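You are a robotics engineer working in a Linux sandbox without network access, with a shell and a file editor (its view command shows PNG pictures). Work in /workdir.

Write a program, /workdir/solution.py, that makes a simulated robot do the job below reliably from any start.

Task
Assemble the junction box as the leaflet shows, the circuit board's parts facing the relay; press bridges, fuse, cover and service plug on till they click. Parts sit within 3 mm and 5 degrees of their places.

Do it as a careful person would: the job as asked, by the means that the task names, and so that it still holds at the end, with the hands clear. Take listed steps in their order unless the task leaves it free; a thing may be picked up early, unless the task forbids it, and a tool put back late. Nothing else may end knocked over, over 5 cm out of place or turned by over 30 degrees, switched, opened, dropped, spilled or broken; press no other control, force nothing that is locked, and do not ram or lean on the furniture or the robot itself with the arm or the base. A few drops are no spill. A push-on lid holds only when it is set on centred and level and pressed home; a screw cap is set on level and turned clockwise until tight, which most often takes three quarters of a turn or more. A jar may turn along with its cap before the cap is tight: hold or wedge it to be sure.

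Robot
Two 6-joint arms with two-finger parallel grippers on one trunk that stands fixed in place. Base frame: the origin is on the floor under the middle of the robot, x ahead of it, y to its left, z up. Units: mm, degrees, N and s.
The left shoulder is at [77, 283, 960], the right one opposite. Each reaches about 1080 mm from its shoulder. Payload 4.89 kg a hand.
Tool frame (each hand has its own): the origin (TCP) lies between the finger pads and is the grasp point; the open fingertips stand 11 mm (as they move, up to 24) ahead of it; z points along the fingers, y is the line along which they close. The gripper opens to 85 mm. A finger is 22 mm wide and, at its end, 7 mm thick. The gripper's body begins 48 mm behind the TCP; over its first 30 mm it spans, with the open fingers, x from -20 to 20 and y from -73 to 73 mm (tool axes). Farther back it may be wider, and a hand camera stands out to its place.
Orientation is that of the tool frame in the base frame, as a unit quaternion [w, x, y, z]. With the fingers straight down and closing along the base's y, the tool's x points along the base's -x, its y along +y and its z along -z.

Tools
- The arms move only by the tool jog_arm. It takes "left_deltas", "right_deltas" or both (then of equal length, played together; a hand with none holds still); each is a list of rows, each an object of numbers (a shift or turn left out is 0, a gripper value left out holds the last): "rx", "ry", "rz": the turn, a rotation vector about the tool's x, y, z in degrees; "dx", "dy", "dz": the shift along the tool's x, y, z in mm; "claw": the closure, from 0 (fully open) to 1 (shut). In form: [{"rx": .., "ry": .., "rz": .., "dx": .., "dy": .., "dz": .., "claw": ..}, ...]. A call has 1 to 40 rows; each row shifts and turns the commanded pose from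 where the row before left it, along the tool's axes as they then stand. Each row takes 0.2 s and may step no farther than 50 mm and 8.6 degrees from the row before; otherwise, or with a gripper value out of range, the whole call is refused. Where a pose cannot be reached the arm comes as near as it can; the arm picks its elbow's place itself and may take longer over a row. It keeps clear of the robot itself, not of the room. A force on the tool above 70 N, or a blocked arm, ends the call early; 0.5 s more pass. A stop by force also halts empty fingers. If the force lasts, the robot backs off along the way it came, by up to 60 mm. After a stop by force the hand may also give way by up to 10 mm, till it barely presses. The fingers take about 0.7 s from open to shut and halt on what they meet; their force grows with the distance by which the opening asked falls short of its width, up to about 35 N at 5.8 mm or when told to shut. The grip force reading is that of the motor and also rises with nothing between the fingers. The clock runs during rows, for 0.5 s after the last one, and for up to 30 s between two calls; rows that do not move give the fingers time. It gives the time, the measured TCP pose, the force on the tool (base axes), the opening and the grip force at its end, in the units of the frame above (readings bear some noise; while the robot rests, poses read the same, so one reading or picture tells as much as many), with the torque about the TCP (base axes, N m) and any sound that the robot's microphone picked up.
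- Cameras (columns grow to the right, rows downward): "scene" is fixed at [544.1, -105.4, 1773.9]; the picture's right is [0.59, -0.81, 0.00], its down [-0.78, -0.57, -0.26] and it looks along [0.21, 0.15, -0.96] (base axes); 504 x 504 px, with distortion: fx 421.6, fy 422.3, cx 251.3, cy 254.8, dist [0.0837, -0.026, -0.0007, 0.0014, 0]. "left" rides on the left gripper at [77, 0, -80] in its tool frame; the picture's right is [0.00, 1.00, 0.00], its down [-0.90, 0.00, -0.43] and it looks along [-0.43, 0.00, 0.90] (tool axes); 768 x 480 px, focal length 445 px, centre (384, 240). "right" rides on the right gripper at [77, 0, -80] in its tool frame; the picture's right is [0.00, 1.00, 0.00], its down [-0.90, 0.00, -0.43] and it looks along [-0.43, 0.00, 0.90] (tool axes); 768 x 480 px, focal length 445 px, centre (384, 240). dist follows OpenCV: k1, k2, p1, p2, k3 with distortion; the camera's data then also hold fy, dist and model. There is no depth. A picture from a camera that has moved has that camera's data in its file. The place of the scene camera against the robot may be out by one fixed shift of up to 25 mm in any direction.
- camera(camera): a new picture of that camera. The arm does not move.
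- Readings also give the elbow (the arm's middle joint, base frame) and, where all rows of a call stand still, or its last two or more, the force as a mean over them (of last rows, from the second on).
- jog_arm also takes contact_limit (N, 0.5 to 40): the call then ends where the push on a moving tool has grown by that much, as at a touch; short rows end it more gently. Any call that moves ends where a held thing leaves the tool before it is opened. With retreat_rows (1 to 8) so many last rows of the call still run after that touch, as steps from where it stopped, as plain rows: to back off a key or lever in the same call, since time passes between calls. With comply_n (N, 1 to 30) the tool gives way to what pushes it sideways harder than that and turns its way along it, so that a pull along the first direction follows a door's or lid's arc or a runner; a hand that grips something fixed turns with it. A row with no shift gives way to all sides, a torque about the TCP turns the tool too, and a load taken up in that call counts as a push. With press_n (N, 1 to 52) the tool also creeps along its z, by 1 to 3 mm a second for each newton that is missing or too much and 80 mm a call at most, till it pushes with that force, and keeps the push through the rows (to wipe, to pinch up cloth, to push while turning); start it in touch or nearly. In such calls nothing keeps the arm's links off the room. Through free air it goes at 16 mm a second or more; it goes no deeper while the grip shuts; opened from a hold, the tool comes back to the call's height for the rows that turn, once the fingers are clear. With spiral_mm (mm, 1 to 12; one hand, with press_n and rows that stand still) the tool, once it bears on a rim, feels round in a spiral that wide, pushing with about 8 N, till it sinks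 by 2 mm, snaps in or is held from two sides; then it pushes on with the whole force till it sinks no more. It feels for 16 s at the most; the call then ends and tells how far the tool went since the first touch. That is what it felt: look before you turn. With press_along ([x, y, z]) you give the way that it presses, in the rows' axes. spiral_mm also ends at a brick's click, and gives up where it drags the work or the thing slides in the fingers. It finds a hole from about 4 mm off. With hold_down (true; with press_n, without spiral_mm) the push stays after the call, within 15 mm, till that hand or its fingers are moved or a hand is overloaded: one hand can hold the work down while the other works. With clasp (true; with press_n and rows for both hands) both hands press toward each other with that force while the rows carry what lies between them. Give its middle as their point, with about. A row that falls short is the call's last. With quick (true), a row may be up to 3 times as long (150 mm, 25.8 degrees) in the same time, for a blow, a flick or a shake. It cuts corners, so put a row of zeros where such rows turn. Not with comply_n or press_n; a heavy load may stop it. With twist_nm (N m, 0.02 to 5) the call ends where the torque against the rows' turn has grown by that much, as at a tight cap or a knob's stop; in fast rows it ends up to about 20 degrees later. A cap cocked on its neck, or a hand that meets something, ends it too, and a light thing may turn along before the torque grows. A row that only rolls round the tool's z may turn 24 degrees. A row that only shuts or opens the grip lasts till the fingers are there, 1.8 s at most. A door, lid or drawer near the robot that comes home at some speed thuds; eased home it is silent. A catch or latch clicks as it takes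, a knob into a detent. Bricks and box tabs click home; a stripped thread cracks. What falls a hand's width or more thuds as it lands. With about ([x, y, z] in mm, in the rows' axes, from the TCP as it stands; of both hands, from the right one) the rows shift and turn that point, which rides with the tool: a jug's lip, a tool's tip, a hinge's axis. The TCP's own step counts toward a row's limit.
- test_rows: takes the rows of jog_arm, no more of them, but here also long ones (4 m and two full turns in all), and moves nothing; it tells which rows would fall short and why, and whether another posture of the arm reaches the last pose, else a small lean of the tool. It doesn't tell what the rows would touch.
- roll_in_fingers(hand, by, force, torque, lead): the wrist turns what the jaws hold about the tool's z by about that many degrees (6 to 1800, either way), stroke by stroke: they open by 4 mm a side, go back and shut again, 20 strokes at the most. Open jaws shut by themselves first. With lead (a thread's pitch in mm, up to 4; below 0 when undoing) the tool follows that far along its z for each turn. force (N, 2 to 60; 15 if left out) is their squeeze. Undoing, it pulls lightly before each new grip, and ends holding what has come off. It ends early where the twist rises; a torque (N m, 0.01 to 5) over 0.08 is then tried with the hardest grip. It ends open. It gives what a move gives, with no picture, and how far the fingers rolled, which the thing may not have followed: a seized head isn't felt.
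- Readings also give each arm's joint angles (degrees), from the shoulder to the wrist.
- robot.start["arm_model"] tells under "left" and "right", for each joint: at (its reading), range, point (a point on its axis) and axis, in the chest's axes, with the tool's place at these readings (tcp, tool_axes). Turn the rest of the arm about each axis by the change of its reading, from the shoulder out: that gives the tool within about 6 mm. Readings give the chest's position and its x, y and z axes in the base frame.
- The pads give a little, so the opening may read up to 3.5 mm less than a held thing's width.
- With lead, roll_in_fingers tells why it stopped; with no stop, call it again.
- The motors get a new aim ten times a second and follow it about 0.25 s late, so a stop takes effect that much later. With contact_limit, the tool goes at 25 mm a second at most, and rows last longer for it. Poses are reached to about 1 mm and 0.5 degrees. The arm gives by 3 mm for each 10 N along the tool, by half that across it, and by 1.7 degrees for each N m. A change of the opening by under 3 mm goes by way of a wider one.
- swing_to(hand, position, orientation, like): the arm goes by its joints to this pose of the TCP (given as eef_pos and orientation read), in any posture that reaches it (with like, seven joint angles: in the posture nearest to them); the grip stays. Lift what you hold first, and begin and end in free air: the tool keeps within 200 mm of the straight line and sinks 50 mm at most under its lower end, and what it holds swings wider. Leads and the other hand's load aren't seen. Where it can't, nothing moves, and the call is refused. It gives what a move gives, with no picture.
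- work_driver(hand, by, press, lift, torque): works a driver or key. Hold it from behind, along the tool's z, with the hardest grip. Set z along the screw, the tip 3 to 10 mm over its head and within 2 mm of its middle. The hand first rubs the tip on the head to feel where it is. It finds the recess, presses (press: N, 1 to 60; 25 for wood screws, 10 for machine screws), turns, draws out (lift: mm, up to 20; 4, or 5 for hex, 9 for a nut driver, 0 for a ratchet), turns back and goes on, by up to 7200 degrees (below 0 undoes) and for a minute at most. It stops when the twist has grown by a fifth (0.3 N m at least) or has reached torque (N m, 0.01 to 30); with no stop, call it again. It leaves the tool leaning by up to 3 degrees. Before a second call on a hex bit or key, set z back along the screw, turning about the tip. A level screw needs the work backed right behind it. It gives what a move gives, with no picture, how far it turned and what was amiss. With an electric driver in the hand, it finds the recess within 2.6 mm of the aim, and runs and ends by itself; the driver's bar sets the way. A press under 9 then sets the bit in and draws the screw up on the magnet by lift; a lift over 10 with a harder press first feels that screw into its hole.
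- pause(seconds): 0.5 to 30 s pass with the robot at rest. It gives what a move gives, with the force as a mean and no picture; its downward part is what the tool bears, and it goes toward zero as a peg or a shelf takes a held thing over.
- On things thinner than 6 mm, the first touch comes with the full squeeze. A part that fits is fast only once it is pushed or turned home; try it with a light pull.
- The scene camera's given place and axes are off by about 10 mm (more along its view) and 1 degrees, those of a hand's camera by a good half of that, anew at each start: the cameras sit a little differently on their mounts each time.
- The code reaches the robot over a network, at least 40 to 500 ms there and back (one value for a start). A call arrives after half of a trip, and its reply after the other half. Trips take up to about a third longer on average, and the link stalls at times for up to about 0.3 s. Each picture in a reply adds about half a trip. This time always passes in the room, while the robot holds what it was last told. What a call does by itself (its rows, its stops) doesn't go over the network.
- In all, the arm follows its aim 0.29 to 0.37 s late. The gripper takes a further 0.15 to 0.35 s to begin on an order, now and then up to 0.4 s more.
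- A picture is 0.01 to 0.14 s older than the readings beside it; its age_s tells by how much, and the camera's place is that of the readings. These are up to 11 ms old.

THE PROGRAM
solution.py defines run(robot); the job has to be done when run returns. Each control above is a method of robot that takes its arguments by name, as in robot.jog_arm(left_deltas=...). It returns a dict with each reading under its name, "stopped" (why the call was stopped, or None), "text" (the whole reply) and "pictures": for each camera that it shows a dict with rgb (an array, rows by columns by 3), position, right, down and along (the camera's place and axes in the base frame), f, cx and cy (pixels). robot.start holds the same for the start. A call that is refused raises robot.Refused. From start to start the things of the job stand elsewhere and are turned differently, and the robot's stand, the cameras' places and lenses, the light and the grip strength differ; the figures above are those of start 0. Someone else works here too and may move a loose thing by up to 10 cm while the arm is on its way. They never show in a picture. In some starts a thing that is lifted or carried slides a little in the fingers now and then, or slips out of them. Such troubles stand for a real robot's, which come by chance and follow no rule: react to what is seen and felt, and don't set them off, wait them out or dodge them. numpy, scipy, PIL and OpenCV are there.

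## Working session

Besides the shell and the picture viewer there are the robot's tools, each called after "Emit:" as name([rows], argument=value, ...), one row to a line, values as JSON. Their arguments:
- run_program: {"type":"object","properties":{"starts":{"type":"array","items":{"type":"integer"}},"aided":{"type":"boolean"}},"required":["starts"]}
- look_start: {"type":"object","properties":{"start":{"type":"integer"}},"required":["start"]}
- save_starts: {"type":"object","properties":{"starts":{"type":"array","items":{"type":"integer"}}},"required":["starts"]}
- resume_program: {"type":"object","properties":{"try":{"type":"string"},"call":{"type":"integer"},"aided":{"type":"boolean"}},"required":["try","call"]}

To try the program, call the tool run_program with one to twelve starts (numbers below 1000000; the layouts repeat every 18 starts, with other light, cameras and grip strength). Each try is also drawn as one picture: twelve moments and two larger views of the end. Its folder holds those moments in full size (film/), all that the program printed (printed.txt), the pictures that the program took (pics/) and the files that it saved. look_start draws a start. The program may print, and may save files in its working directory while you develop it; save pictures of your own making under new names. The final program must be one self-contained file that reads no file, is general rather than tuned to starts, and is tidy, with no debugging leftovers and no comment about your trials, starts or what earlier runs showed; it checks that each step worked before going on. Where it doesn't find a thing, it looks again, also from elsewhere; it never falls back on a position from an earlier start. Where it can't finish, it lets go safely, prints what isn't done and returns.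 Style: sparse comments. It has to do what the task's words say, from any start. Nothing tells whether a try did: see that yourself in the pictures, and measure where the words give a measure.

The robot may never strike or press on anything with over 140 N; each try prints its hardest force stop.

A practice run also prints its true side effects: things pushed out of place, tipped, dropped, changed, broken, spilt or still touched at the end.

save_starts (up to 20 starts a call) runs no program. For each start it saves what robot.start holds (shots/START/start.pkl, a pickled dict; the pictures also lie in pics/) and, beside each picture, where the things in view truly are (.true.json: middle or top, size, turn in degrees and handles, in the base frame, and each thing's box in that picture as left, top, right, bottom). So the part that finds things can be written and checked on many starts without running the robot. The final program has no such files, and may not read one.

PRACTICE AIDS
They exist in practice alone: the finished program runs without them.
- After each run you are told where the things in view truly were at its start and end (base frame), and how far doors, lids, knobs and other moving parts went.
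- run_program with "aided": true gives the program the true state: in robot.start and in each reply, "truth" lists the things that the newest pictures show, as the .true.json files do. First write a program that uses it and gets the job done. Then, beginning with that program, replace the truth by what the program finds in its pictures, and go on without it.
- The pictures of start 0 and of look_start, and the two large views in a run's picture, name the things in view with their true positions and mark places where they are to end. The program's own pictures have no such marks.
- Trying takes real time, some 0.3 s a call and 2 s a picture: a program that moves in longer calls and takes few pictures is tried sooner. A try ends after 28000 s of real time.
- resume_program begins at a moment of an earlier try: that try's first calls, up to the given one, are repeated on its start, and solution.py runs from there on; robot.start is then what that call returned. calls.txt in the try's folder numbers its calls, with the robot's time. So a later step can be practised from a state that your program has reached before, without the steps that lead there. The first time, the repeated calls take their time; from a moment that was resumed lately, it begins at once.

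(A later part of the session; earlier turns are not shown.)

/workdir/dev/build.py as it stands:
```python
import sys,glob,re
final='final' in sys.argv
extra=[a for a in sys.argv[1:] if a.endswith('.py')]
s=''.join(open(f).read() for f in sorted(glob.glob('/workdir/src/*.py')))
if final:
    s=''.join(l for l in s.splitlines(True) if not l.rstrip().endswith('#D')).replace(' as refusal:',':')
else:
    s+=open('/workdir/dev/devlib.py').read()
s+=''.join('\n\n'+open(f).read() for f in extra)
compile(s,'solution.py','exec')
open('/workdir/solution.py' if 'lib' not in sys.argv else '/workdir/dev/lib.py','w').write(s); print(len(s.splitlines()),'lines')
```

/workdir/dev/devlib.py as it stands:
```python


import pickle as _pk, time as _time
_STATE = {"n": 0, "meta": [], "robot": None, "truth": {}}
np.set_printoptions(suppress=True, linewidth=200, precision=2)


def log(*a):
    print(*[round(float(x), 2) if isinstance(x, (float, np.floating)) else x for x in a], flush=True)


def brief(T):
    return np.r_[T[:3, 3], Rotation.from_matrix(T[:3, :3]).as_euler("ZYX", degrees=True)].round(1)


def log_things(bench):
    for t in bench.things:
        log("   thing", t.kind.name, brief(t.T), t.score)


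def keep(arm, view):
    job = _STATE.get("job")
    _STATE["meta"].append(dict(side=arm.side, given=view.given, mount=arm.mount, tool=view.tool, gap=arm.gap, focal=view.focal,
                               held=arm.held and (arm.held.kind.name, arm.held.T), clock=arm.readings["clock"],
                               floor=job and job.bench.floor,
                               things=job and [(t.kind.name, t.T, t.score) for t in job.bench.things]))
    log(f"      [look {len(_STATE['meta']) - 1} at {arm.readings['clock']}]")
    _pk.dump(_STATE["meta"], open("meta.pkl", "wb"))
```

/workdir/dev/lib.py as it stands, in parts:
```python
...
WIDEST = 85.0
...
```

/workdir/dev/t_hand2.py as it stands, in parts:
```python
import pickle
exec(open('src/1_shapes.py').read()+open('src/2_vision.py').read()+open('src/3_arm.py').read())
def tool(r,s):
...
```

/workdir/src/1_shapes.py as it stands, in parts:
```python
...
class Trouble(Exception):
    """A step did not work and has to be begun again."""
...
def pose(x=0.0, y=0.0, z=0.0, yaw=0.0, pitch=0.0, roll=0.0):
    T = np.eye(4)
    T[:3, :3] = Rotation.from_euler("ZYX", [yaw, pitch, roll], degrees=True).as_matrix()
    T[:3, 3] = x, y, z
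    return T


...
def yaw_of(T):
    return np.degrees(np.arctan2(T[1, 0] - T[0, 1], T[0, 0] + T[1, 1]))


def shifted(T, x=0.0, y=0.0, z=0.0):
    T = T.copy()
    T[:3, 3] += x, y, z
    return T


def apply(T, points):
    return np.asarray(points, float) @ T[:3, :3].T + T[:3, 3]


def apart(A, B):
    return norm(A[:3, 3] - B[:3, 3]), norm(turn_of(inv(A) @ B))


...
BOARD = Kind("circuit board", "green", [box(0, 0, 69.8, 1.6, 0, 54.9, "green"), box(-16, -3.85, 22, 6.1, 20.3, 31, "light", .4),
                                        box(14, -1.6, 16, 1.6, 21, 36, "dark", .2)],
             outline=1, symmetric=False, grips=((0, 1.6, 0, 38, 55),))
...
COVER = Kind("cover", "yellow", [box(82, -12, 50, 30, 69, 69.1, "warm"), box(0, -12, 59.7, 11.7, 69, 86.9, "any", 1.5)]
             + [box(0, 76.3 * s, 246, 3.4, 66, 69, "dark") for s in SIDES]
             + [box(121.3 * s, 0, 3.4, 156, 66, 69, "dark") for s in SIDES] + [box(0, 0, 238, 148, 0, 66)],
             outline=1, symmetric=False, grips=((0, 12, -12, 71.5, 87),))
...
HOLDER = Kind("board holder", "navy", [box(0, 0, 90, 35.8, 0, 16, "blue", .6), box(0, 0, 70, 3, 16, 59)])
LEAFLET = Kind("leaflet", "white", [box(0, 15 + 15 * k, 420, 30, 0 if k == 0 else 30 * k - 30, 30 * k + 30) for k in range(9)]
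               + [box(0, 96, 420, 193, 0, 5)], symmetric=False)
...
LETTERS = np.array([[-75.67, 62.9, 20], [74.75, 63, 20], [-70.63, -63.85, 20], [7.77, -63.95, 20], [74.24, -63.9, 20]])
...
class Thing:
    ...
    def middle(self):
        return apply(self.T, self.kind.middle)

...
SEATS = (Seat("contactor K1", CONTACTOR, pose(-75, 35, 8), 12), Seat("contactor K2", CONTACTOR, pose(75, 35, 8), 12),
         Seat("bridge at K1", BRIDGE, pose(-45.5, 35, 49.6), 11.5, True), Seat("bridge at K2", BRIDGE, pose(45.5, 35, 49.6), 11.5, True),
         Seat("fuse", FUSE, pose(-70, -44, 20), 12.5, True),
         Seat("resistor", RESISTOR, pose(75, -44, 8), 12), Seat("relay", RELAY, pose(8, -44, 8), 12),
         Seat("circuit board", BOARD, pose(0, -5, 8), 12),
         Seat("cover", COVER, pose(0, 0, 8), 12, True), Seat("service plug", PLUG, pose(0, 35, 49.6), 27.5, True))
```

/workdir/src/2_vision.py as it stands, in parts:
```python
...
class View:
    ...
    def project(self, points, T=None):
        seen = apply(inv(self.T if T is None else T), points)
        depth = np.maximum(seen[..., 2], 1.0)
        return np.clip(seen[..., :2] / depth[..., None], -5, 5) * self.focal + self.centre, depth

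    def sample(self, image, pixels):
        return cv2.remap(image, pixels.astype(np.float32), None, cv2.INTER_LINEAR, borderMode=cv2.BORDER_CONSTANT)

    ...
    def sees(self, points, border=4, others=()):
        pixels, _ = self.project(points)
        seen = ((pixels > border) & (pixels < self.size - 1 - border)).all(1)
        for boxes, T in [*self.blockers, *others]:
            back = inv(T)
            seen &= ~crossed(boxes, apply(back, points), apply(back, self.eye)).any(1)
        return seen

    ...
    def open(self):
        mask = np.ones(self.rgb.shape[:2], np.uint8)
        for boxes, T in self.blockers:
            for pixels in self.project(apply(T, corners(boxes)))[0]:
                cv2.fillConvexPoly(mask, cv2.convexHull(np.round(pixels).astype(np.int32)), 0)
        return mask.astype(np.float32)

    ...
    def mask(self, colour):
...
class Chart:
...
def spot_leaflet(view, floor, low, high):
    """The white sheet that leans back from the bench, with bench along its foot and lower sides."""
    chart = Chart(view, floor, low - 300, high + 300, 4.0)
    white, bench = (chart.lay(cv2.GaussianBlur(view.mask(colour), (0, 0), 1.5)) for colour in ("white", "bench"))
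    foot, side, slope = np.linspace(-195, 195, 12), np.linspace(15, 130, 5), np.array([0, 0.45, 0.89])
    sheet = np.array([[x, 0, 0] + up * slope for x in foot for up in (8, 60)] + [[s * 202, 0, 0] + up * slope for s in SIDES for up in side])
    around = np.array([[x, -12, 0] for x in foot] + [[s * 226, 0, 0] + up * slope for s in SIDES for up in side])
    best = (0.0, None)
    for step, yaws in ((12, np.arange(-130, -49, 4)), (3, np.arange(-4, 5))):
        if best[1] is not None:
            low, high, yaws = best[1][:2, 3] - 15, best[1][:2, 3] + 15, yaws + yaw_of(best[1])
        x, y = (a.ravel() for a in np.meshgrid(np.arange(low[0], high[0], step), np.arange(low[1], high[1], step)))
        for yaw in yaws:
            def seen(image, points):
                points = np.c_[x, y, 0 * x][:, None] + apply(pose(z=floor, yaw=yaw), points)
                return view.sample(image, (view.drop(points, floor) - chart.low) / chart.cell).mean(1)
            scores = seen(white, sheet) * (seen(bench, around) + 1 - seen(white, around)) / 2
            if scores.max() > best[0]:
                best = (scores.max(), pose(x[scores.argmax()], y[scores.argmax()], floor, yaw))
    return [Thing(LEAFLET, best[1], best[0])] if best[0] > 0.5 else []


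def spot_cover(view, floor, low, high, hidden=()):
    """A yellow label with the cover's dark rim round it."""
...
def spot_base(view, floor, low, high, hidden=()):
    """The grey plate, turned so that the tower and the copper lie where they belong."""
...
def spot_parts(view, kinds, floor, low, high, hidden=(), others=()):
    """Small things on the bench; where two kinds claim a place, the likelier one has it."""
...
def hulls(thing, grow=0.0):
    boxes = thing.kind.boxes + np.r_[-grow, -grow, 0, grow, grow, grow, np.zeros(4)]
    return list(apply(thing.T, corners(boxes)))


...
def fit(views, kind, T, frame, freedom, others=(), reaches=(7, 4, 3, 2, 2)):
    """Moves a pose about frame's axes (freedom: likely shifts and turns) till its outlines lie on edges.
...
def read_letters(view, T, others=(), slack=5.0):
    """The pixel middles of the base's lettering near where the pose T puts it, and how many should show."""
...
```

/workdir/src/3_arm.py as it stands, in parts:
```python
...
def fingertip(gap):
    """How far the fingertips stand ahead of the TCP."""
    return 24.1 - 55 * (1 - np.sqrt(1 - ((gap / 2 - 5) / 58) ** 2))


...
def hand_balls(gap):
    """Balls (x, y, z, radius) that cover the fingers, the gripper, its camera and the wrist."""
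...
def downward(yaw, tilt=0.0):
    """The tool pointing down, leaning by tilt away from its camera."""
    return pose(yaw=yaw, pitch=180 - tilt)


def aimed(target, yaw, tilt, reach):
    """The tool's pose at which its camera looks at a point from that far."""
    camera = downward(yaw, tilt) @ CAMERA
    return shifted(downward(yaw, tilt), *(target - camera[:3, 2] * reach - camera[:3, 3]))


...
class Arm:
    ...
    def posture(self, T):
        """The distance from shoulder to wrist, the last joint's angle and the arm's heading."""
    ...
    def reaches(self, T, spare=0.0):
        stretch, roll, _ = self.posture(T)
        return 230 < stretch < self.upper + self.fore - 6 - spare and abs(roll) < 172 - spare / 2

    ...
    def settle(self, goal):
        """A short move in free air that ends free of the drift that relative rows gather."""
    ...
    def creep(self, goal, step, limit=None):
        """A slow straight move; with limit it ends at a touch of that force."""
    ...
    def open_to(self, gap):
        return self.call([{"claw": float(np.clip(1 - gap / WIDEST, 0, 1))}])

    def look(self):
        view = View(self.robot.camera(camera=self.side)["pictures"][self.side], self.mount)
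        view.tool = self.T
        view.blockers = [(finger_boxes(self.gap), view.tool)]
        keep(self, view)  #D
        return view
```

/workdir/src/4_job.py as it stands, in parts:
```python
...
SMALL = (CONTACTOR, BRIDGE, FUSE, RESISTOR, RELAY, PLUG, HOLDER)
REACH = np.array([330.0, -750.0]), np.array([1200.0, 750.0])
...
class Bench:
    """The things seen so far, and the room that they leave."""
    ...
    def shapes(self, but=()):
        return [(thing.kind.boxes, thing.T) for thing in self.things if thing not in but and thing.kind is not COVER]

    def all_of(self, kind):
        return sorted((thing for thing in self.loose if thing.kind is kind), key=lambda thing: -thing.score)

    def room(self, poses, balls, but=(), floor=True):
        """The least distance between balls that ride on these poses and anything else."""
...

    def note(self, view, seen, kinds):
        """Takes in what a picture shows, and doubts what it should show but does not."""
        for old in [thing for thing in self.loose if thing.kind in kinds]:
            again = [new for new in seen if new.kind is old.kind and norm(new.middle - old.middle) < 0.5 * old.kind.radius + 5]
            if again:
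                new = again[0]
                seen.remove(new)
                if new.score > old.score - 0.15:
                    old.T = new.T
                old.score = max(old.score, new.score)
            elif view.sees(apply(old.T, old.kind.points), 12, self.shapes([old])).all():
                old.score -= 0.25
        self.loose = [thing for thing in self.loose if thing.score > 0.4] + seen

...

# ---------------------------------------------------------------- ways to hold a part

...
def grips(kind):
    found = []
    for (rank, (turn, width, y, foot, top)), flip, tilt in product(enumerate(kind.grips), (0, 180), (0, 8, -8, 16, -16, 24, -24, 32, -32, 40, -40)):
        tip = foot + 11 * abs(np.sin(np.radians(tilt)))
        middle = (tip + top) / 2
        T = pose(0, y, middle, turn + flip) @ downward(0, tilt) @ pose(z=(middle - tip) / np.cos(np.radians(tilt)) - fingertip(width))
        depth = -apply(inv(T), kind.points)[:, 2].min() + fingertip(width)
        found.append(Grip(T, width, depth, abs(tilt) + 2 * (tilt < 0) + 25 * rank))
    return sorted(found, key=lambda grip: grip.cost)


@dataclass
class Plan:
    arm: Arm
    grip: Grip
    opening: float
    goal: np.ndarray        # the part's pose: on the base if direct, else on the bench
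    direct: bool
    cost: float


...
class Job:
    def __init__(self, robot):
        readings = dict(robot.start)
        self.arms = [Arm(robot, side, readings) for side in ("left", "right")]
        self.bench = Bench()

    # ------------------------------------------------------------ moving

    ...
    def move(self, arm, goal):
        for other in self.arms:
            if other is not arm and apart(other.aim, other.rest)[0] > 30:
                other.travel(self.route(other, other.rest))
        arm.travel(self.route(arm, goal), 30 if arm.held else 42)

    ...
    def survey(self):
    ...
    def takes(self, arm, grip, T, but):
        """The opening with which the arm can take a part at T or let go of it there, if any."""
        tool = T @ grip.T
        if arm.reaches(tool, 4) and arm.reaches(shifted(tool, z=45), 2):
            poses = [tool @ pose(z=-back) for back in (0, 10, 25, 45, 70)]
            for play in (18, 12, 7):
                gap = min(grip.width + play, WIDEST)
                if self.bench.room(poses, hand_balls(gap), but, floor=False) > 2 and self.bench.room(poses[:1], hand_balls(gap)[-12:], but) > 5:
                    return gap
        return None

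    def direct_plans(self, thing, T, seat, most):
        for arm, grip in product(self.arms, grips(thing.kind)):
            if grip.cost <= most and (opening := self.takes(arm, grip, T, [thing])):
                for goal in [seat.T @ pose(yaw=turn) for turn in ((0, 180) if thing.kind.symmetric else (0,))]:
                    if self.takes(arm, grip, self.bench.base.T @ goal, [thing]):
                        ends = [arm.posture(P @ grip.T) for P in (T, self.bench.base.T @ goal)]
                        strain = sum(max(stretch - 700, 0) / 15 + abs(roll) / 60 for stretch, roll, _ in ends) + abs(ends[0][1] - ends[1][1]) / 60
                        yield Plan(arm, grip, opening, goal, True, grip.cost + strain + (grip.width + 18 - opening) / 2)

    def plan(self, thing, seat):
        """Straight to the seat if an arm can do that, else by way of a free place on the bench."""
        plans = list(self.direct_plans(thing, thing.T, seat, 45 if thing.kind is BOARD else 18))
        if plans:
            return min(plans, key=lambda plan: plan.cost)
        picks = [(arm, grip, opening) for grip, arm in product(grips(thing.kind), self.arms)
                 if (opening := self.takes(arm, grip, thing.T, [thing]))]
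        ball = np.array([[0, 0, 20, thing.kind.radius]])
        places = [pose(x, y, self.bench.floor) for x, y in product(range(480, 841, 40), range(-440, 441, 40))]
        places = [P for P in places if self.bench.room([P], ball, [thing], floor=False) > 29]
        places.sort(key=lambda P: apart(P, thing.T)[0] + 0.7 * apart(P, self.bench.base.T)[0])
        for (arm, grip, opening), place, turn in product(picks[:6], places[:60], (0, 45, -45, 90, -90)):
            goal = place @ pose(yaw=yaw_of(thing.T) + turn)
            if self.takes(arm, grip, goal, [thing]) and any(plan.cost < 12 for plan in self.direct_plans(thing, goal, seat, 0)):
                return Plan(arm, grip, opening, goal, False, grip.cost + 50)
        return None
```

View /workdir/shots/13/pics/000_scene.png

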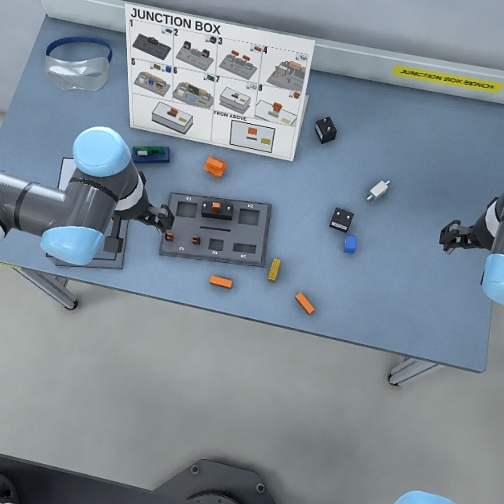

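```bash
cd /workdir; python3 - <<'E'
s=open('src/4_job.py').read()
a=s.index("    def note(self, view, seen, kinds):"); b=s.index("# ---------------------------------------------------------------- ways to hold a part")
s=s[:a]+'''    def wanted(self):
        """The kinds that still have to be somewhere on the bench."""
        return {HOLDER if seat.kind is BOARD else seat.kind for seat in SEATS if seat not in self.fitted}

    def note(self, view, seen, kinds, low, high):
        """Takes in what a picture shows, and doubts what it should show but does not."""
        for old in [thing for thing in self.loose if thing.kind in kinds]:
            again = [new for new in seen if new.kind is old.kind and norm(new.middle - old.middle) < min(old.kind.radius, 30)]
            if again:
                new = again[0]
                seen.remove(new)
                if new.score > old.score - 0.15:
                    flip = new.kind.symmetric and apart(old.T, new.T)[1] > 90
                    old.T = new.T @ pose(yaw=180 * flip)
                old.score = max(old.score, new.score)
            elif ((low + 40 < old.middle[:2]) & (old.middle[:2] < high - 40)).all() \\
                    and view.sees(apply(old.T, old.kind.points), 12, self.shapes([old])).all():
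                old.score -= 0.25
        self.loose = [thing for thing in self.loose if thing.score > 0.3] + seen

    def note_large(self, view):
        """Notes the leaflet and the cover; gives what looks like the base."""
        leaflets = self.all_of(LEAFLET) + spot_leaflet(view, self.floor, *REACH)
        self.loose = [thing for thing in self.loose if thing.kind is not LEAFLET] + sorted(leaflets, key=lambda thing: -thing.score)[:1]
        hidden = [hull for thing in self.all_of(LEAFLET) for hull in hulls(thing, 10)]
        if COVER in self.wanted():
            self.note(view, spot_cover(view, self.floor, *REACH, hidden), [COVER], *REACH)
        return spot_base(view, self.floor, *REACH, hidden)

    def note_small(self, view, low, high):
        kinds = [kind for kind in SMALL if kind in self.wanted()]
        hidden = [hull for thing in self.things if thing.kind not in SMALL or thing not in self.loose for hull in hulls(thing, 3)]
        self.note(view, spot_parts(view, kinds, self.floor, low, high, hidden), kinds, low, high)


'''+s[b:]
s=s.replace("""    for (rank, (turn, width, y, foot, top)), flip, tilt in product(enumerate(kind.grips), (0, 180), (0, 8, -8, 16, -16, 24, -24, 32, -32, 40, -40)):
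""","""    for (rank, (turn, width, y, foot, top)), flip, tilt in product(enumerate(kind.grips), (0, 180), range(-56, 57, 8)):
""")
s=s.replace("arm.reaches(tool, 4) and arm.reaches(shifted(tool, z=45), 2)","arm.reaches(tool, 2) and arm.reaches(shifted(tool, z=25))")
s=s.replace("""        self.bench = Bench()
""","""        self.bench = Bench()
        _STATE["job"] = self  #D
""")
a=s.index("    def direct_plans")
s=s[:a]+'''    def direct_plans(self, thing, T, seat, most):
        base = self.bench.base.T
        for arm, grip in product(self.arms, grips(seat.kind)):
            if grip.cost <= most and (opening := self.takes(arm, grip, T, [thing])):
                for goal in [seat.T @ pose(yaw=turn) for turn in ((0, 180) if seat.kind.symmetric else (0,))]:
                    if self.takes(arm, grip, base @ goal, [thing]):
                        ends = [arm.posture(P @ grip.T) for P in (T, base @ goal)]
                        strain = sum(max(stretch - 700, 0) / 15 + abs(roll) / 60 for stretch, roll, _ in ends)
                        strain += abs(ends[0][1] - ends[1][1]) / 60 + (grip.width + 18 - opening) / 2
                        yield Plan(thing, T, arm, grip, opening, goal, True, grip.cost + strain)

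    def plan(self, thing, T, seat):
        """Straight to the seat if an arm can do that, else by way of a free place on the bench."""
        plans = list(self.direct_plans(thing, T, seat, 45 if seat.kind is BOARD else 18))
        if plans or seat.kind is BOARD:
            return min(plans, key=lambda plan: plan.cost, default=None)
        picks = [(arm, grip, opening) for grip, arm in product(grips(thing.kind), self.arms) if (opening := self.takes(arm, grip, T, [thing]))]
        ball = np.array([[0, 0, 20, thing.kind.radius]])
        places = [pose(x, y, self.bench.floor) for x, y in product(range(480, 841, 40), range(-440, 441, 40))]
        places = [P for P in places if self.bench.room([P], ball, [thing], floor=False) > 29]
        places.sort(key=lambda P: apart(P, T)[0] + 0.7 * apart(P, self.bench.base.T)[0])
        for (arm, grip, opening), place, turn in product(picks[:6], places[:60], (0, 45, -45, 90, -90)):
            goal = place @ pose(yaw=yaw_of(T) + turn)
            if self.takes(arm, grip, goal, [thing]) and any(plan.cost < 12 for plan in self.direct_plans(thing, goal, seat, 0)):
                return Plan(thing, T, arm, grip, opening, goal, False, grip.cost + 50)
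        return None

    def look_at(self, target, reach=260):
        """A picture of a point, by whichever arm gets there most easily."""
        options = [(arm, aimed(target, arm.posture(shifted(downward(0), *target))[2] + turn, tilt, reach))
                   for tilt, turn in product((0, 15, -15, 30), (0, 40, -40))
                   for arm in sorted(self.arms, key=lambda arm: norm(arm.shoulder - target))]
        for arm, T in options:
            if arm.reaches(T, 15) and self.bench.room([T], hand_balls(WIDEST)) > 20:
                self.move(arm, T)
                return arm.look()
        raise Trouble("no place to look from")

    def choose(self, seat):
        """The best plan for any of the loose parts that suit the seat."""
        bench = self.bench
        count = sum(other.kind is seat.kind and other not in bench.fitted for other in SEATS)
        if seat.kind is BOARD:
            options = [(holder, self.board_in(holder)) for holder in bench.all_of(HOLDER)[:1]]
        else:
            options = [(thing, thing.T) for thing in bench.all_of(seat.kind)[:count]]
        plans = [plan for thing, T in options if (plan := self.plan(thing, T, seat))]
        if not plans:
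            raise Trouble(f"no {seat.kind.name} " + ("can be reached" if options else "was found"))
        return min(plans, key=lambda plan: plan.cost)

    def board_in(self, holder):
        """The board's pose in its holder, turned the way that its white connector shows."""
        view = self.look_at(holder.middle)
        self.bench.note_small(view, holder.middle[:2] - 200, holder.middle[:2] + 200)
        connector = np.array(list(product((-23, -16, -9), (-6.9,), (23, 26, 29))) + list(product((-23, -16, -9), (-5.5, -3.5), (31,))))
        found = []
        for turn in (0, 180):
            T, share = holder.T @ pose(z=4, yaw=turn), 0
            T, share = fit([view], BOARD, T, T, [3, 1, 0, 3, 0, 2], [(HOLDER.boxes[:1], holder.T)])
            points = apply(T, connector)
            white = view.sample(view.mask("white"), view.project(points)[0][None])[0] * view.sees(points, others=[(BOARD.boxes[:1], T)])
            found.append((white.mean(), share, T))
            log("   board", turn, white.mean(), share, brief(T))  #D
        white, share, T = max(found, key=lambda option: option[0])
        if white < 0.2 or share < 0.4:
            raise Trouble("the circuit board was not made out")
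        return T

    # ------------------------------------------------------------ picking up

    def measure(self, plan, kind, T, views):
        """The part's pose from close pictures; it has to be about where it was."""
        others = self.bench.shapes([plan.thing]) + ([(HOLDER.boxes[:1], plan.thing.T)] if kind is BOARD else [])
        found, share = fit(views, kind, T, T, [3, 2, 0, 3, 0, 2] if kind is BOARD else [3, 3, 0, 0, 0, 3], others)
        log("   measured", brief(found), "share", share, "moved", brief(inv(T) @ found))  #D
        if share < 0.5 or apart(T, found)[0] > 9:
            raise Trouble(f"the {kind.name} is not where it was")
        return found

    def pick(self, plan, kind):
        arm, grip, bench, T = plan.arm, plan.grip, self.bench, plan.T
        large = kind is COVER

        def tool(back):
            return pose(*T[:3, 3], yaw_of(T)) @ pose(y=-apply(inv(pose(*T[:3, 3], yaw_of(T))) @ T, grip.T[:3, 3])[1] * -1 - grip.T[1, 3]) @ grip.T @ pose(z=-back)

        backs = [back for back in ((170, 140, 110, 80) if large else (110, 90, 70, 50))
                 if arm.reaches(tool(back)) and bench.room([tool(back)], hand_balls(WIDEST)) > 10]
        self.move(arm, tool(backs[0] if backs else grip.depth + 20))
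        views = [arm.look()]
        if not large:
            bench.note_small(views[0], T[:2, 3] - 170, T[:2, 3] + 170)
        T = self.measure(plan, kind, T, views)
        arm.open_to(plan.opening)
        arm.settle(tool(grip.depth + 10))
        views.append(arm.look())
        self.measure(plan, kind, T, views[1:])
        T = self.measure(plan, kind, T, views)
        reply = arm.creep(tool(0), 4, 6)
        if reply["stopped"] and apart(arm.T, tool(0))[0] > 3:
            raise Trouble(f"the fingers met something on the way to the {kind.name}")
        arm.open_to(0)
        log("   gap", arm.gap, "force", arm.force, "off", brief(inv(tool(0)) @ arm.T))  #D
        if not grip.width - 4.5 < arm.gap < grip.width + 2.5:
            raise Trouble(f"the {kind.name} was not gripped")
        # The fingers centre the part and square it up.
        held = inv(grip.T)
        held[[0, 2], 3] = (inv(arm.T) @ T)[[0, 2], 3]
        arm.held = Thing(kind, held)
        if kind is not BOARD:
            bench.loose.remove(plan.thing)
        self.check_hold(arm, arm.look())  #D
        reply = arm.creep(shifted(arm.aim, z=22), 4)
        log("   lifted", reply["stopped"], arm.gap, arm.force)  #D
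        self.check_hold(arm, arm.look())

    def check_hold(self, arm, view):
        """Finds how the part sits in the fingers."""
        held = arm.held
        pads = view.tool @ pose(z=fingertip(arm.gap) - 8)
        T, share = fit([view], held.kind, view.tool @ held.T, pads, [3, .5, 3, 0, 4, 0])
        log("   hold", brief(inv(pads) @ T @ inv(view.tool @ held.T) @ pads), "share", share)  #D
        return inv(view.tool) @ T

    def check_base(self, arm, view):
        """Corrects the base's pose by the lettering that shows."""
        bench = self.bench
        others = bench.shapes([bench.base]) + [(arm.held.kind.boxes, view.tool @ arm.held.T)] * (arm.held.kind is not COVER)
        letters, due = read_letters(view, bench.base.T, others)
        if letters:
            def misses(x):
                T = bench.base.T @ pose(x[0], x[1], 0, x[2])
                return np.concatenate([(view.project(apply(T, LETTERS[k]))[0] - pixel) / 0.6 for k, pixel in letters.items()] + [x / [.5, .5, .15]])
            x = least_squares(misses, np.zeros(3)).x
            bench.base.T = bench.base.T @ pose(x[0], x[1], 0, x[2])
        log("   base", len(letters), "of", due, x if letters else "")  #D

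    # ------------------------------------------------------------ putting down

    def let_go(self, arm, opening, depth):
        arm.open_to(opening)
        arm.held = None
        arm.creep(arm.aim @ pose(z=-depth - 12), 5)

    def set_down(self, plan):
        arm = plan.arm
        self.move(arm, shifted(plan.goal, z=15) @ inv(arm.held.T))
        arm.creep(shifted(plan.goal, z=-6) @ inv(arm.held.T), 2, 4)
        log("   set down", brief(inv(plan.goal) @ arm.T @ arm.held.T))  #D
        self.bench.loose.append(Thing(arm.held.kind, plan.goal, 0.9))
        self.let_go(arm, plan.opening, plan.grip.depth)

    def insert(self, plan, seat):
        arm, bench = plan.arm, self.bench

        def tool(height):
            return shifted(bench.base.T @ plan.goal, z=height) @ inv(arm.held.T)

        def state(name, reply):  #D
            log("  ", name, brief(inv(bench.base.T @ plan.goal) @ arm.T @ arm.held.T), arm.force, arm.gap, (reply["stopped"] or "")[:60], {k: v for k, v in reply.items() if k not in robot_keys and not k.startswith(("left", "right", "stopped"))})  #D
        robot_keys = ("text", "clock", "chest position", "chest axes", "truth", "pictures")  #D
        self.move(arm, tool(seat.entry + (50 if seat.kind is COVER else 18)))
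        view = arm.look()
        self.check_hold(arm, view)
        self.check_base(arm, view)
        arm.settle(tool(seat.entry + 6))
        reply = arm.creep(tool(-3), 1.5, 5)
        state("down", reply)  #D
        if seat.clicks:
            for limit in (10, 15, 20, 30, 40):
                reply = arm.creep(tool(-15), 1.5, limit)
                state(f"press {limit}", reply)  #D
        self.check_hold(arm, arm.look())
        bench.fitted[seat] = plan.goal
        self.let_go(arm, plan.grip.width + 12, plan.grip.depth)
        arm.look()

    def install(self, seat):
        while seat not in self.bench.fitted:
            plan = self.choose(seat)
            log(seat.name, plan.arm.side, "grip", plan.grip.cost, "direct" if plan.direct else "staged", brief(plan.T))  #D
            self.pick(plan, seat.kind)
            if plan.direct:
                self.insert(plan, seat)
            else:
                self.set_down(plan)


def run(robot):
    job = Job(robot)
    job.survey()
    for seat in SEATS:
        job.install(seat)
    for arm in job.arms:
        job.move(arm, arm.rest)
'''
s=s.replace("""class Plan:
    arm: Arm
""","""class Plan:
    thing: Thing
    T: np.ndarray           # where the part is
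    arm: Arm
""")
s=s.replace("""            return pose(*T[:3, 3], yaw_of(T)) @ pose(y=-apply(inv(pose(*T[:3, 3], yaw_of(T))) @ T, grip.T[:3, 3])[1] * -1 - grip.T[1, 3]) @ grip.T @ pose(z=-back)
""","""            level = pose(yaw=yaw_of(T)) @ grip.T
            level[:3, 3] = apply(T, grip.T[:3, 3]) + level[:3, 2] * 15 - (T @ grip.T)[:3, 2] * 15 if False else apply(T @ grip.T, [0, 0, 15]) - level[:3, 2] * 15
            return level @ pose(z=-back)
""").replace("apply(T, grip.T[:3, 3]) + level[:3, 2] * 15 - (T @ grip.T)[:3, 2] * 15 if False else ","")
open('src/4_job.py','w').write(s)
s=open('src/2_vision.py').read()
s=s.replace("[Thing(LEAFLET, best[1], best[0])]","[Thing(LEAFLET, best[1], best[0], 8.0)]")
open('src/2_vision.py','w').write(s)
E
python3 dev/build.py
```

```text
1208 lines
```

Emit:
run_program(starts=[17])

```text
start 17: the program ran to its end; ended at 543 s after 287 calls; force stops 0; side effects: none; picture: runs/012_start17/film.png
truly, at the start (base frame, mm): junction box base middle [663.0, 59.0, 775.0], turned 2.0 degrees; black contactor middle [768.0, -87.0, 766.0], turned 18.0 degrees; black contactor middle [753.0, -360.0, 766.0], turned -3.0 degrees; blue relay middle [646.0, -87.0, 757.0], turned 113.0 degrees; gold resistor middle [597.0, -256.0, 754.0], turned 9.0 degrees; green circuit board middle [889.0, 240.0, 771.0], turned -88.0 degrees; white fuse middle [709.0, -196.0, 755.0], turned -123.0 degrees; copper bridge middle [844.0, -292.0, 749.0], turned -126.0 degrees; copper bridge middle [631.0, -146.0, 749.0], turned -38.0 degrees; clear cover middle [628.0, 336.0, 783.0], turned -87.0 degrees; orange service plug middle [501.0, 12.0, 765.0], turned 89.0 degrees; board holder middle [894.0, 240.0, 748.0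], turned -88.0 degrees; leaflet middle [944.0, -34.0, 873.0], turned -89.0 degrees
truly, at the end (base frame, mm): junction box base middle [670.0, 59.0, 775.0], turned 2.0 degrees; black contactor middle [593.0, 91.0, 774.0], turned 2.0 degrees; black contactor middle [744.0, 96.0, 774.0], turned 2.0 degrees; blue relay middle [679.0, 15.0, 765.0], turned -178.0 degrees; gold resistor middle [746.0, 18.0, 762.0], turned 2.0 degrees; green circuit board middle [670.0, 47.0, 775.0], turned 2.0 degrees; white fuse middle [601.0, 13.0, 775.0], turned -178.0 degrees; copper bridge middle [623.0, 92.0, 800.0], turned -178.0 degrees; copper bridge middle [714.0, 96.0, 801.0], turned 3.0 degrees; clear cover middle [670.0, 59.0, 793.0], turned 2.0 degrees; orange service plug middle [669.0, 94.0, 816.0], turned -178.0 degrees
   base 1 of 1 [ 0.59 -0.38  0.02]
   down [-0.  -0.3  5.8 -0.1 -0.1 -0.1] [ 0.6 -0.4 -1. ] 12.0 stopped in row 12 (left hand): the force on the tool changed {}
   press 10 [ 1.   0.2  5.  -0.1 -0.3  0.2] [ 0.5 -0.3 -2. ] 12.0 stopped in row 6 (left hand): the force on the tool changed  {}
   press 15 [ 0.8 -0.1  4.8 -0.1 -0.3  0.2] [ 0.5 -0.7 -1.6] 12.0 stopped in row 7 (left hand): the force on the tool changed  {}
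   press 20 [ 0.5 -0.5  4.2 -0.1 -0.5  0.3] [-1.4 -2.9 -1.5] 12.0 stopped in row 10 (left hand): the force on the tool changed {}
   press 30 [ 0.3 -0.7  3.9 -0.1 -0.5  0.3] [-0.4 -3.9  1.2] 12.0 stopped in row 12 (left hand): the force on the tool changed {}
   press 40 [ 1.3 -1.3  1.3  0.  -0.5  0.3] [-5.  -6.3 31.1] 12.5  {}
      [look 85 at 490.7]
   hold [-1.  -0.3  1.3  0.  -0.   0. ] share 0.67
      [look 86 at 495.0]
service plug left grip 0 direct [499.9  11.1 740.2  89.5   0.    0. ]
      [look 87 at 500.1]
   measured [500.9  12.4 740.2  89.5   0.    0. ] share 1.0 moved [ 1.3 -1.   0.  -0.   0.   0. ]
      [look 88 at 505.2]
   measured [500.6  12.8 740.2  89.4   0.    0. ] share 1.0 moved [ 0.4  0.3  0.  -0.1  0.   0. ]
   measured [500.7  12.6 740.2  89.5   0.    0. ] share 0.99 moved [0.2 0.2 0.  0.  0.  0. ]
   gap 14.1 force [ 0.1 -0.1  0.2] off [0.5 0.2 0.4 0.  0.1 0.1]
      [look 89 at 509.1]
   hold [-0.2 -0.7  0.6  0.   0.2  0. ] share 0.88
   lifted None 14.1 [-0.4 -0.1 -1. ]
      [look 90 at 511.1]
   hold [-0.4 -0.3  1.2  0.   0.2  0. ] share 0.87
      [look 91 at 516.3]
   hold [-0.3 -0.1  1.   0.   0.4 -0. ] share 0.85
   base 2 of 2 [-0.48  0.49 -0.18]
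   down [-0.7 -0.1 30.4 -0.  -0.   0.1] [ 0.4 -0.2  1.2] 14.1 stopped in row 5 (left hand): the force on the tool changed  {}
   press 10 [-0.4 -0.4 30.2 -0.   0.1  0. ] [-0.3 -0.4  1.5] 14.1 stopped in row 5 (left hand): the force on the tool changed  {}
   press 15 [-0.5 -0.4 30.1 -0.   0.   0. ] [-0.9 -0.5  2.9] 14.1 stopped in row 8 (left hand): the force on the tool changed  {}
   press 20 [ 0.6 -0.3 29.   0.1 -0.3  0.1] [-3.9 -0.4  2.8] 14.1 stopped in row 9 (left hand): the force on the tool changed  {}
   press 30 [ 0.6  0.7 24.2 -0.   0.   0. ] [ 0.5  0.3 -0.2] 14.1 stopped in row 13 (left hand): the force on the tool changed {}
   press 40 [-0.9  0.3 18.5 -0.   0.2 -0.1] [0.4 0.6 2.7] 14.1 stopped in row 18 (left hand): the force on the tool changed {}
      [look 92 at 534.4]
   hold [ 0.3 -0.2 -0.6  0.  -0.4  0. ] share 0.82
      [look 93 at 537.8]
```

```bash
cd /workdir; grep -v "\[look" runs/012_start17/printed.txt | sed 's/stopped in row \([0-9]*\).*changed/STOP\1/' | cut -c1-170
```

```text
calibration 11 54 [ 0.06 -1.88  6.36  0.23 -0.02  0.77  2.35  6.38 -7.57  0.04 -0.18  0.48 -5.8  -1.11  0.18  0.13] rms 0.35
   thing base [663.2  58.7 740.2   2.1   0.    0. ] 0.88
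   thing cover [627.8 335.1 740.2 -87.    0.    0. ] 0.89
   thing leaflet [849.  -33.  740.2 -90.    0.    0. ] 0.9
   thing board holder [893.4 239.9 740.2  92.4   0.    0. ] 0.92
   thing contactor [766.3 -87.7 740.2  17.4   0.    0. ] 0.89
   thing fuse [1008.3  472.1  740.2  116.3    0.     0. ] 0.49
   thing fuse [1016.3  426.9  740.2    9.7    0.     0. ] 0.48
   thing service plug [499.9  11.1 740.2  89.5   0.    0. ] 0.96
   thing relay [644.2 -88.2 740.2 112.6   0.    0. ] 0.96
   thing bridge [ 630.3 -147.1  740.2  142.4    0.     0. ] 0.93
   thing bridge [487.2   3.6 740.2  89.6   0.    0. ] 0.55
   thing resistor [ 595.3 -256.7  740.2    8.4    0.     0. ] 0.92
   thing contactor [ 752.6 -360.7  740.2   -2.7    0.     0. ] 0.94
   thing service plug [ 621.4 -165.2  740.2  142.2    0.     0. ] 0.47
   thing bridge [ 842.8 -292.5  740.2   54.4    0.     0. ] 0.91
   thing fuse [ 707.8 -195.9  740.2   56.8    0.     0. ] 0.91
contactor K1 right grip 0 direct [766.3 -87.7 740.2  17.4   0.    0. ]
   measured [766.7 -86.9 740.2  17.7   0.    0. ] share 1.0 moved [0.6 0.7 0.  0.3 0.  0. ]
   measured [767.  -86.6 740.2  17.7   0.    0. ] share 0.71 moved [ 0.3  0.2  0.  -0.   0.   0. ]
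   measured [766.9 -86.8 740.2  17.5   0.    0. ] share 0.75 moved [ 0.2  0.1  0.  -0.2  0.   0. ]
   gap 36.0 force [-0.1  0.7  0.7] off [ 1.   0.5  0.5 -0.   0.1 -0.1]
   hold [-0.3  0.5  1.2  0.  -0.9 -0. ] share 0.89
   lifted None 36.0 [-0.4 -0.7 -0.5]
   hold [-0.1  0.4  1.3  0.  -1.1 -0. ] share 0.86
   hold [ 0.   0.1  1.   0.  -2.2  0. ] share 0.84
   base 1 of 1 [-0.24  0.03 -0.03]
   down [-0.1 -0.3  0.2  0.3  0.  -0.1] [-0.3  0.7 -2.5] 36.0 stopped in row 15 (right hand): the force on the tool change {}
   hold [-0.1  0.1  1.3  0.  -0.1  0. ] share 0.5
contactor K2 right grip 0 direct [ 752.6 -360.7  740.2   -2.7    0.     0. ]
   measured [ 752.4 -360.3  740.2   -2.8    0.     0. ] share 1.0 moved [-0.2  0.4  0.  -0.1  0.   0. ]
   measured [ 752.7 -360.   740.2   -2.7    0.     0. ] share 0.76 moved [0.3 0.3 0.  0.1 0.  0. ]
   measured [ 752.6 -360.1  740.2   -3.     0.     0. ] share 0.73 moved [ 0.2  0.1  0.  -0.2  0.   0. ]
   gap 36.1 force [-0.4 -0.1 -0.4] off [-0.6 -1.  -0.5  0.1  0.  -0.1]
   hold [-0.2  0.1  1.   0.  -1.4 -0. ] share 0.89
   lifted None 36.1 [-0.5  0.  -1.1]
   hold [ 0.1  0.1  0.9  0.  -1.6 -0. ] share 0.9
   hold [-0.5  0.4 -0.4  0.  -0.5 -0. ] share 0.66
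   base 2 of 2 [0.34 0.05 0.04]
   down [ 0.1 -0.6  0.1 -0.1  0.  -0.2] [-0.3 -0.4  0.5] 36.1 stopped in row 15 (right hand): the force on the tool change {}
   hold [ 0.3  0.2 -0.4  0.   4.4 -0. ] share 0.74
bridge at K1 right grip 8 direct [ 842.8 -292.5  740.2   54.4    0.     0. ]
   measured [ 843.1 -291.8  740.2   54.5    0.     0. ] share 1.0 moved [0.8 0.2 0.  0.1 0.  0. ]
   measured [ 842.8 -291.7  740.2   54.5    0.     0. ] share 0.9 moved [-0.1  0.3  0.   0.   0.   0. ]
   measured [ 842.9 -291.7  740.2   54.5    0.     0. ] share 0.94 moved [-0.1  0.2  0.  -0.1  0.   0. ]
   gap 16.0 force [0.4 0.  0.6] off [ 0.2 -0.1 -0.5  0.3  0.   0.1]
   hold [-0.4  0.7  0.6 -0.   1.8 -0. ] share 0.81
   lifted None 16.0 [-0.5  0.1 -0.7]
   hold [-0.4  0.7  0.7 -0.   1.4 -0. ] share 0.79
   hold [0.  0.3 0.5 0.  0.4 0. ] share 0.87
   base 3 of 3 [-0.19  0.14  0.02]
   down [-0.2 -0.3  0.5  0.3  0.1  0.2] [-0.7  0.8 -1.6] 16.0 stopped in row 14 (right hand): the force on the tool change {'heard': 'snap'}
   press 10 [-0.2 -0.3  0.5  0.3 -0.   0.2] [0.  0.5 0.3] 16.0 STOP5 {}
   press 15 [-0.2 -0.1  0.5  0.3 -0.   0.2] [-2.  -3.   0.1] 16.0 STOP6 {}
   press 20 [-0.  -0.1  0.4  0.3 -0.3  0.2] [-0.5  0.1 -0.5] 16.0 STOP9 {}
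   press 30 [ 0.4 -0.1 -0.5  0.1 -0.5  0.2] [-3.6 -3.9 26.3] 16.0  {}
   press 40 [ 0.5 -0.1 -0.6  0.1 -0.5  0.2] [-4.1 -3.6 26.6] 16.0  {}
   hold [-0.   0.2 -0.3  0.   1.5  0. ] share 0.73
bridge at K2 left grip 25 staged [ 630.3 -147.1  740.2  142.4    0.     0. ]
   measured [ 631.3 -145.7  740.2  142.4    0.     0. ] share 1.0 moved [ 0.1 -1.7  0.   0.1  0.   0. ]
   measured [ 631.4 -145.8  740.2  142.2    0.     0. ] share 1.0 moved [-0.1  0.   0.  -0.2  0.   0. ]
   measured [ 631.4 -145.8  740.2  142.4    0.     0. ] share 1.0 moved [-0.1 -0.   0.  -0.1  0.   0. ]
   gap 50.7 force [0.  0.1 0.7] off [ 0.6 -0.3  0.4 -0.3 -0.2  0.2]
   hold [-1.9 -0.4  2.6 -0.  -0.6  0. ] share 0.95
   lifted None 50.7 [ 1.  -0.2 -1.4]
   hold [-1.9 -0.3  2.3 -0.  -0.1  0. ] share 0.97
   set down [ 0.3 -0.4  0.   0.2  0.1  0.1]
bridge at K2 left grip 0 direct [720.  -80.  740.2 142.4   0.    0. ]
   measured [721.6 -81.5 740.2 142.4   0.    0. ] share 0.91 moved [-2.2  0.2  0.   0.   0.   0. ]
   measured [722.9 -82.6 740.2 142.5   0.    0. ] share 0.82 moved [-1.7  0.1  0.   0.1  0.   0. ]
   measured [722.9 -82.6 740.2 142.5   0.    0. ] share 0.84 moved [-1.7  0.1  0.   0.1  0.   0. ]
   gap 15.8 force [1.  0.5 0. ] off [ 1.  -0.5 -0.1  0.3 -0.2 -0.1]
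   hold [-1.5 -0.4  0.6  0.   1.1  0. ] share 0.6
   lifted None 15.8 [ 0.2  1.1 -0.8]
   hold [-1.5 -0.3  0.6  0.   1.6 -0. ] share 0.63
   hold [-1.5 -0.1  1.1 -0.   2.   0. ] share 0.64
   base 2 of 2 [ 0.37 -0.46 -0.  ]
   down [ 1.  -0.2 11.4 -0.1  0.  -0.1] [-0.1 -0.1  0.5] 15.8 STOP6  {}
   press 10 [-0.1  0.1 11.5 -0.1  0.  -0.1] [-0.1  0.   0.3] 15.8 STOP6  {}
   press 15 [-0.4  0.4 11.5 -0.1  0.  -0.1] [-0.1  0.   0.4] 15.8 STOP7  {}
   press 20 [-0.5  0.3 11.5 -0.1  0.3  0. ] [-0.1 -0.8  1.1] 15.8 STOP9  {}
   press 30 [-2.1  0.3 -2.7 -0.1  0.5  0.1] [-1.8  0.  26.4] 15.5  {}
   press 40 [-2.1  0.3 -2.7 -0.1  0.5  0.1] [-2.3 -0.1 25.7] 15.5  {}
   hold [  4.9  -0.  -11.8   0.    4.8   0. ] share 0.72
fuse right grip 0 direct [ 708.6 -194.7  740.2   56.9    0.     0. ]
   measured [ 707.7 -195.7  740.2   56.8    0.     0. ] share 1.0 moved [-1.4  0.2  0.  -0.1  0.   0. ]
   measured [ 707.7 -195.8  740.2   56.8    0.     0. ] share 0.99 moved [-0.  -0.   0.   0.1  0.   0. ]
   measured [ 707.7 -195.8  740.2   56.8    0.     0. ] share 0.99 moved [-0. -0.  0.  0.  0.  0.]
   gap 22.0 force [ 0.1  0.4 -0.3] off [-0.5 -0.6  0.4 -0.3  0.2  0.1]
   hold [-0.3  1.1  2.2 -0.  -1.5  0. ] share 0.9
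   lifted None 22.0 [ 0.   0.1 -0.7]
   hold [-0.7  1.   2.1 -0.  -2.2  0. ] share 0.77
   hold [ 0.5  0.  -0.1  0.  -0.1  0. ] share 0.79
   base 0 of 0 
   down [-0.2  0.3 12.   0.2  0.  -0.1] [ 0.3  0.4 -3.4] 22.0 STOP7 {}
   press 10 [-0.2  0.4  5.9  0.2  0.  -0.1] [-0.2 -0.1  0. ] 22.0 STOP9 {}
   press 15 [-0.1  0.5  4.9  0.2 -0.1 -0.1] [-0.6 -1.1 -0.7] 22.0 STOP7 {}
   press 20 [ 0.1  0.1  0.1  0.4  0.1 -0.1] [-1.2  2.1 -0.1] 22.0 stopped in row 12 (right hand): the force on the tool change {'heard': 'snap'}
   press 30 [ 0.2  0.2 -0.1  0.4  0.  -0.1] [-0.6  0.4  1.2] 22.0 stopped in row 11 (right hand): the force on the tool change {}
   press 40 [ 0.6  0.3 -1.6  0.4 -0.3 -0.1] [-5.4 -7.  31.8] 22.0  {}
   hold [-0.7  0.2  0.   0.   0.4 -0. ] share 0.83
resistor right grip 0 direct [ 596.2 -255.3  740.2    8.4    0.     0. ]
   measured [ 595.6 -255.6  740.2    8.2    0.     0. ] share 0.74 moved [-0.7 -0.3  0.  -0.2  0.   0. ]
   measured [ 596.1 -255.7  740.2    8.5    0.     0. ] share 0.89 moved [ 0.5 -0.1  0.   0.3  0.   0. ]
   measured [ 595.9 -255.7  740.2    8.5    0.     0. ] share 0.82 moved [ 0.3 -0.1  0.   0.3  0.   0. ]
   gap 18.3 force [-0.2  0.4  0.7] off [-1.1  1.  -0.3 -0.1  0.1 -0.1]
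   hold [-1.   0.5  2.   0.   0.3  0. ] share 0.73
   lifted None 18.3 [-0.6  0.6 -0.8]
   hold [-1.   0.4  1.8  0.   0.5  0. ] share 0.65
   hold [-0.4  0.3  1.7 -0.  -0.5  0. ] share 0.76
   base 2 of 2 [ 0.15  0.39 -0.02]
   down [-0.3  0.2  0.1  0.3  0.1  0. ] [-1.  -0.5  3. ] 18.3  {}
   hold [ 0.9  0.3  0.7  0.  -1.1 -0. ] share 0.58
relay left grip 0 direct [644.7 -88.4 740.2 113.3   0.    0. ]
   measured [645.2 -87.2 740.2 112.5   0.    0. ] share 1.0 moved [ 0.9 -1.   0.  -0.8  0.   0. ]
   measured [645.1 -87.2 740.2 112.6   0.    0. ] share 0.8 moved [0.1 0.1 0.  0.1 0.  0. ]
   measured [645.1 -87.2 740.2 112.7   0.    0. ] share 0.89 moved [0.  0.1 0.  0.1 0.  0. ]
   gap 23.8 force [-0.1 -0.1  0.5] off [ 0.8  0.5 -1.2 -0.2 -0.1 -0.1]
   hold [-0.1  0.1  0.5  0.  -1.8 -0. ] share 0.89
   lifted None 23.8 [-0.5 -1.1 -0.3]
   hold [ 1.3 -0.2 -0.2 -0.  -4.   0. ] share 0.88
   hold [ 1.3 -0.  -0.1  0.  -4.6 -0. ] share 0.86
   base 0 of 0 
   down [ 0.2  0.1  0.2 -0.1  0.1  0. ] [0.6 0.2 1.6] 23.8 STOP15 {}
   hold [ 1.1 -0.8  0.1  0.   0.4 -0. ] share 0.66
   board 0 0.0 0.87 [893.3 240.2 744.2  92.4  -0.   -4.5]
   board 180 1.0 0.91 [894.5 240.3 744.2 -87.7   0.    5.8]
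circuit board left grip 0 direct [894.5 240.3 744.2 -87.7   0.    5.8]
   measured [894.  240.7 744.1 -87.1  -0.    3.5] share 0.9 moved [-0.3 -0.6 -0.   0.6  0.  -2.3]
   measured [893.7 240.6 744.1 -87.6  -0.    3.5] share 0.84 moved [ 0.  -0.2  0.  -0.5  0.   0.1]
   measured [893.7 240.6 744.1 -87.6  -0.    3.4] share 0.82 moved [ 0.  -0.3  0.  -0.4 -0.  -0. ]
   gap 1.6 force [-0.6 -0.3 -0.4] off [ 0.6 -1.   1.1  0.2 -0.1  0.2]
   hold [-0.1 -0.4  0.1 -0.   0.3 -0. ] share 0.64
   lifted None 1.6 [ 0.  -0.1  0.4]
   hold [-0.1 -0.6  0.9 -0.  -0.9  0. ] share 0.69
   hold [ 0.1  0.1  0.4 -0.  -0.7  0. ] share 0.71
   base 0 of 0 
   down [ 0.1  0.4  0.1 -0.1  0.  -0.1] [ 0.  -0.3  0. ] 1.6 STOP15 {}
   hold [-0.3  0.   1.9 -0.  -1.   0. ] share 0.52
cover left grip 0 direct [627.8 335.1 740.2 -87.    0.    0. ]
   measured [627.5 335.6 740.2 -86.8   0.    0. ] share 0.87 moved [-0.6 -0.3  0.   0.2  0.   0. ]
   measured [626.9 335.5 740.2 -86.7   0.    0. ] share 0.98 moved [ 0.1 -0.6  0.   0.1  0.   0. ]
   measured [627.  335.6 740.2 -86.7   0.    0. ] share 0.87 moved [ 0.  -0.5  0.   0.1  0.   0. ]
   gap 12.0 force [ 0.3 -0.1  0.3] off [ 0.5  0.  -0.1 -0.1 -0.1  0.1]
   hold [ 0.  -0.7  0.1 -0.   0.   0. ] share 0.79
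   lifted None 12.0 [-0.7  0.6 -2.9]
   hold [-0.3 -0.4  0.1 -0.   0.   0. ] share 0.84
   hold [-0.1 -0.  -0.1  0.  -0.2 -0. ] share 0.86
   base 1 of 1 [ 0.59 -0.38  0.02]
   down [-0.  -0.3  5.8 -0.1 -0.1 -0.1] [ 0.6 -0.4 -1. ] 12.0 STOP12 {}
   press 10 [ 1.   0.2  5.  -0.1 -0.3  0.2] [ 0.5 -0.3 -2. ] 12.0 STOP6  {}
   press 15 [ 0.8 -0.1  4.8 -0.1 -0.3  0.2] [ 0.5 -0.7 -1.6] 12.0 STOP7  {}
   press 20 [ 0.5 -0.5  4.2 -0.1 -0.5  0.3] [-1.4 -2.9 -1.5] 12.0 STOP10 {}
   press 30 [ 0.3 -0.7  3.9 -0.1 -0.5  0.3] [-0.4 -3.9  1.2] 12.0 STOP12 {}
   press 40 [ 1.3 -1.3  1.3  0.  -0.5  0.3] [-5.  -6.3 31.1] 12.5  {}
   hold [-1.  -0.3  1.3  0.  -0.   0. ] share 0.67
service plug left grip 0 direct [499.9  11.1 740.2  89.5   0.    0. ]
   measured [500.9  12.4 740.2  89.5   0.    0. ] share 1.0 moved [ 1.3 -1.   0.  -0.   0.   0. ]
   measured [500.6  12.8 740.2  89.4   0.    0. ] share 1.0 moved [ 0.4  0.3  0.  -0.1  0.   0. ]
   measured [500.7  12.6 740.2  89.5   0.    0. ] share 0.99 moved [0.2 0.2 0.  0.  0.  0. ]
   gap 14.1 force [ 0.1 -0.1  0.2] off [0.5 0.2 0.4 0.  0.1 0.1]
   hold [-0.2 -0.7  0.6  0.   0.2  0. ] share 0.88
   lifted None 14.1 [-0.4 -0.1 -1. ]
   hold [-0.4 -0.3  1.2  0.   0.2  0. ] share 0.87
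   hold [-0.3 -0.1  1.   0.   0.4 -0. ] share 0.85
   base 2 of 2 [-0.48  0.49 -0.18]
   down [-0.7 -0.1 30.4 -0.  -0.   0.1] [ 0.4 -0.2  1.2] 14.1 STOP5  {}
   press 10 [-0.4 -0.4 30.2 -0.   0.1  0. ] [-0.3 -0.4  1.5] 14.1 STOP5  {}
   press 15 [-0.5 -0.4 30.1 -0.   0.   0. ] [-0.9 -0.5  2.9] 14.1 STOP8  {}
   press 20 [ 0.6 -0.3 29.   0.1 -0.3  0.1] [-3.9 -0.4  2.8] 14.1 STOP9  {}
   press 30 [ 0.6  0.7 24.2 -0.   0.   0. ] [ 0.5  0.3 -0.2] 14.1 STOP13 {}
   press 40 [-0.9  0.3 18.5 -0.   0.2 -0.1] [0.4 0.6 2.7] 14.1 STOP18 {}
   hold [ 0.3 -0.2 -0.6  0.  -0.4  0. ] share 0.82
```

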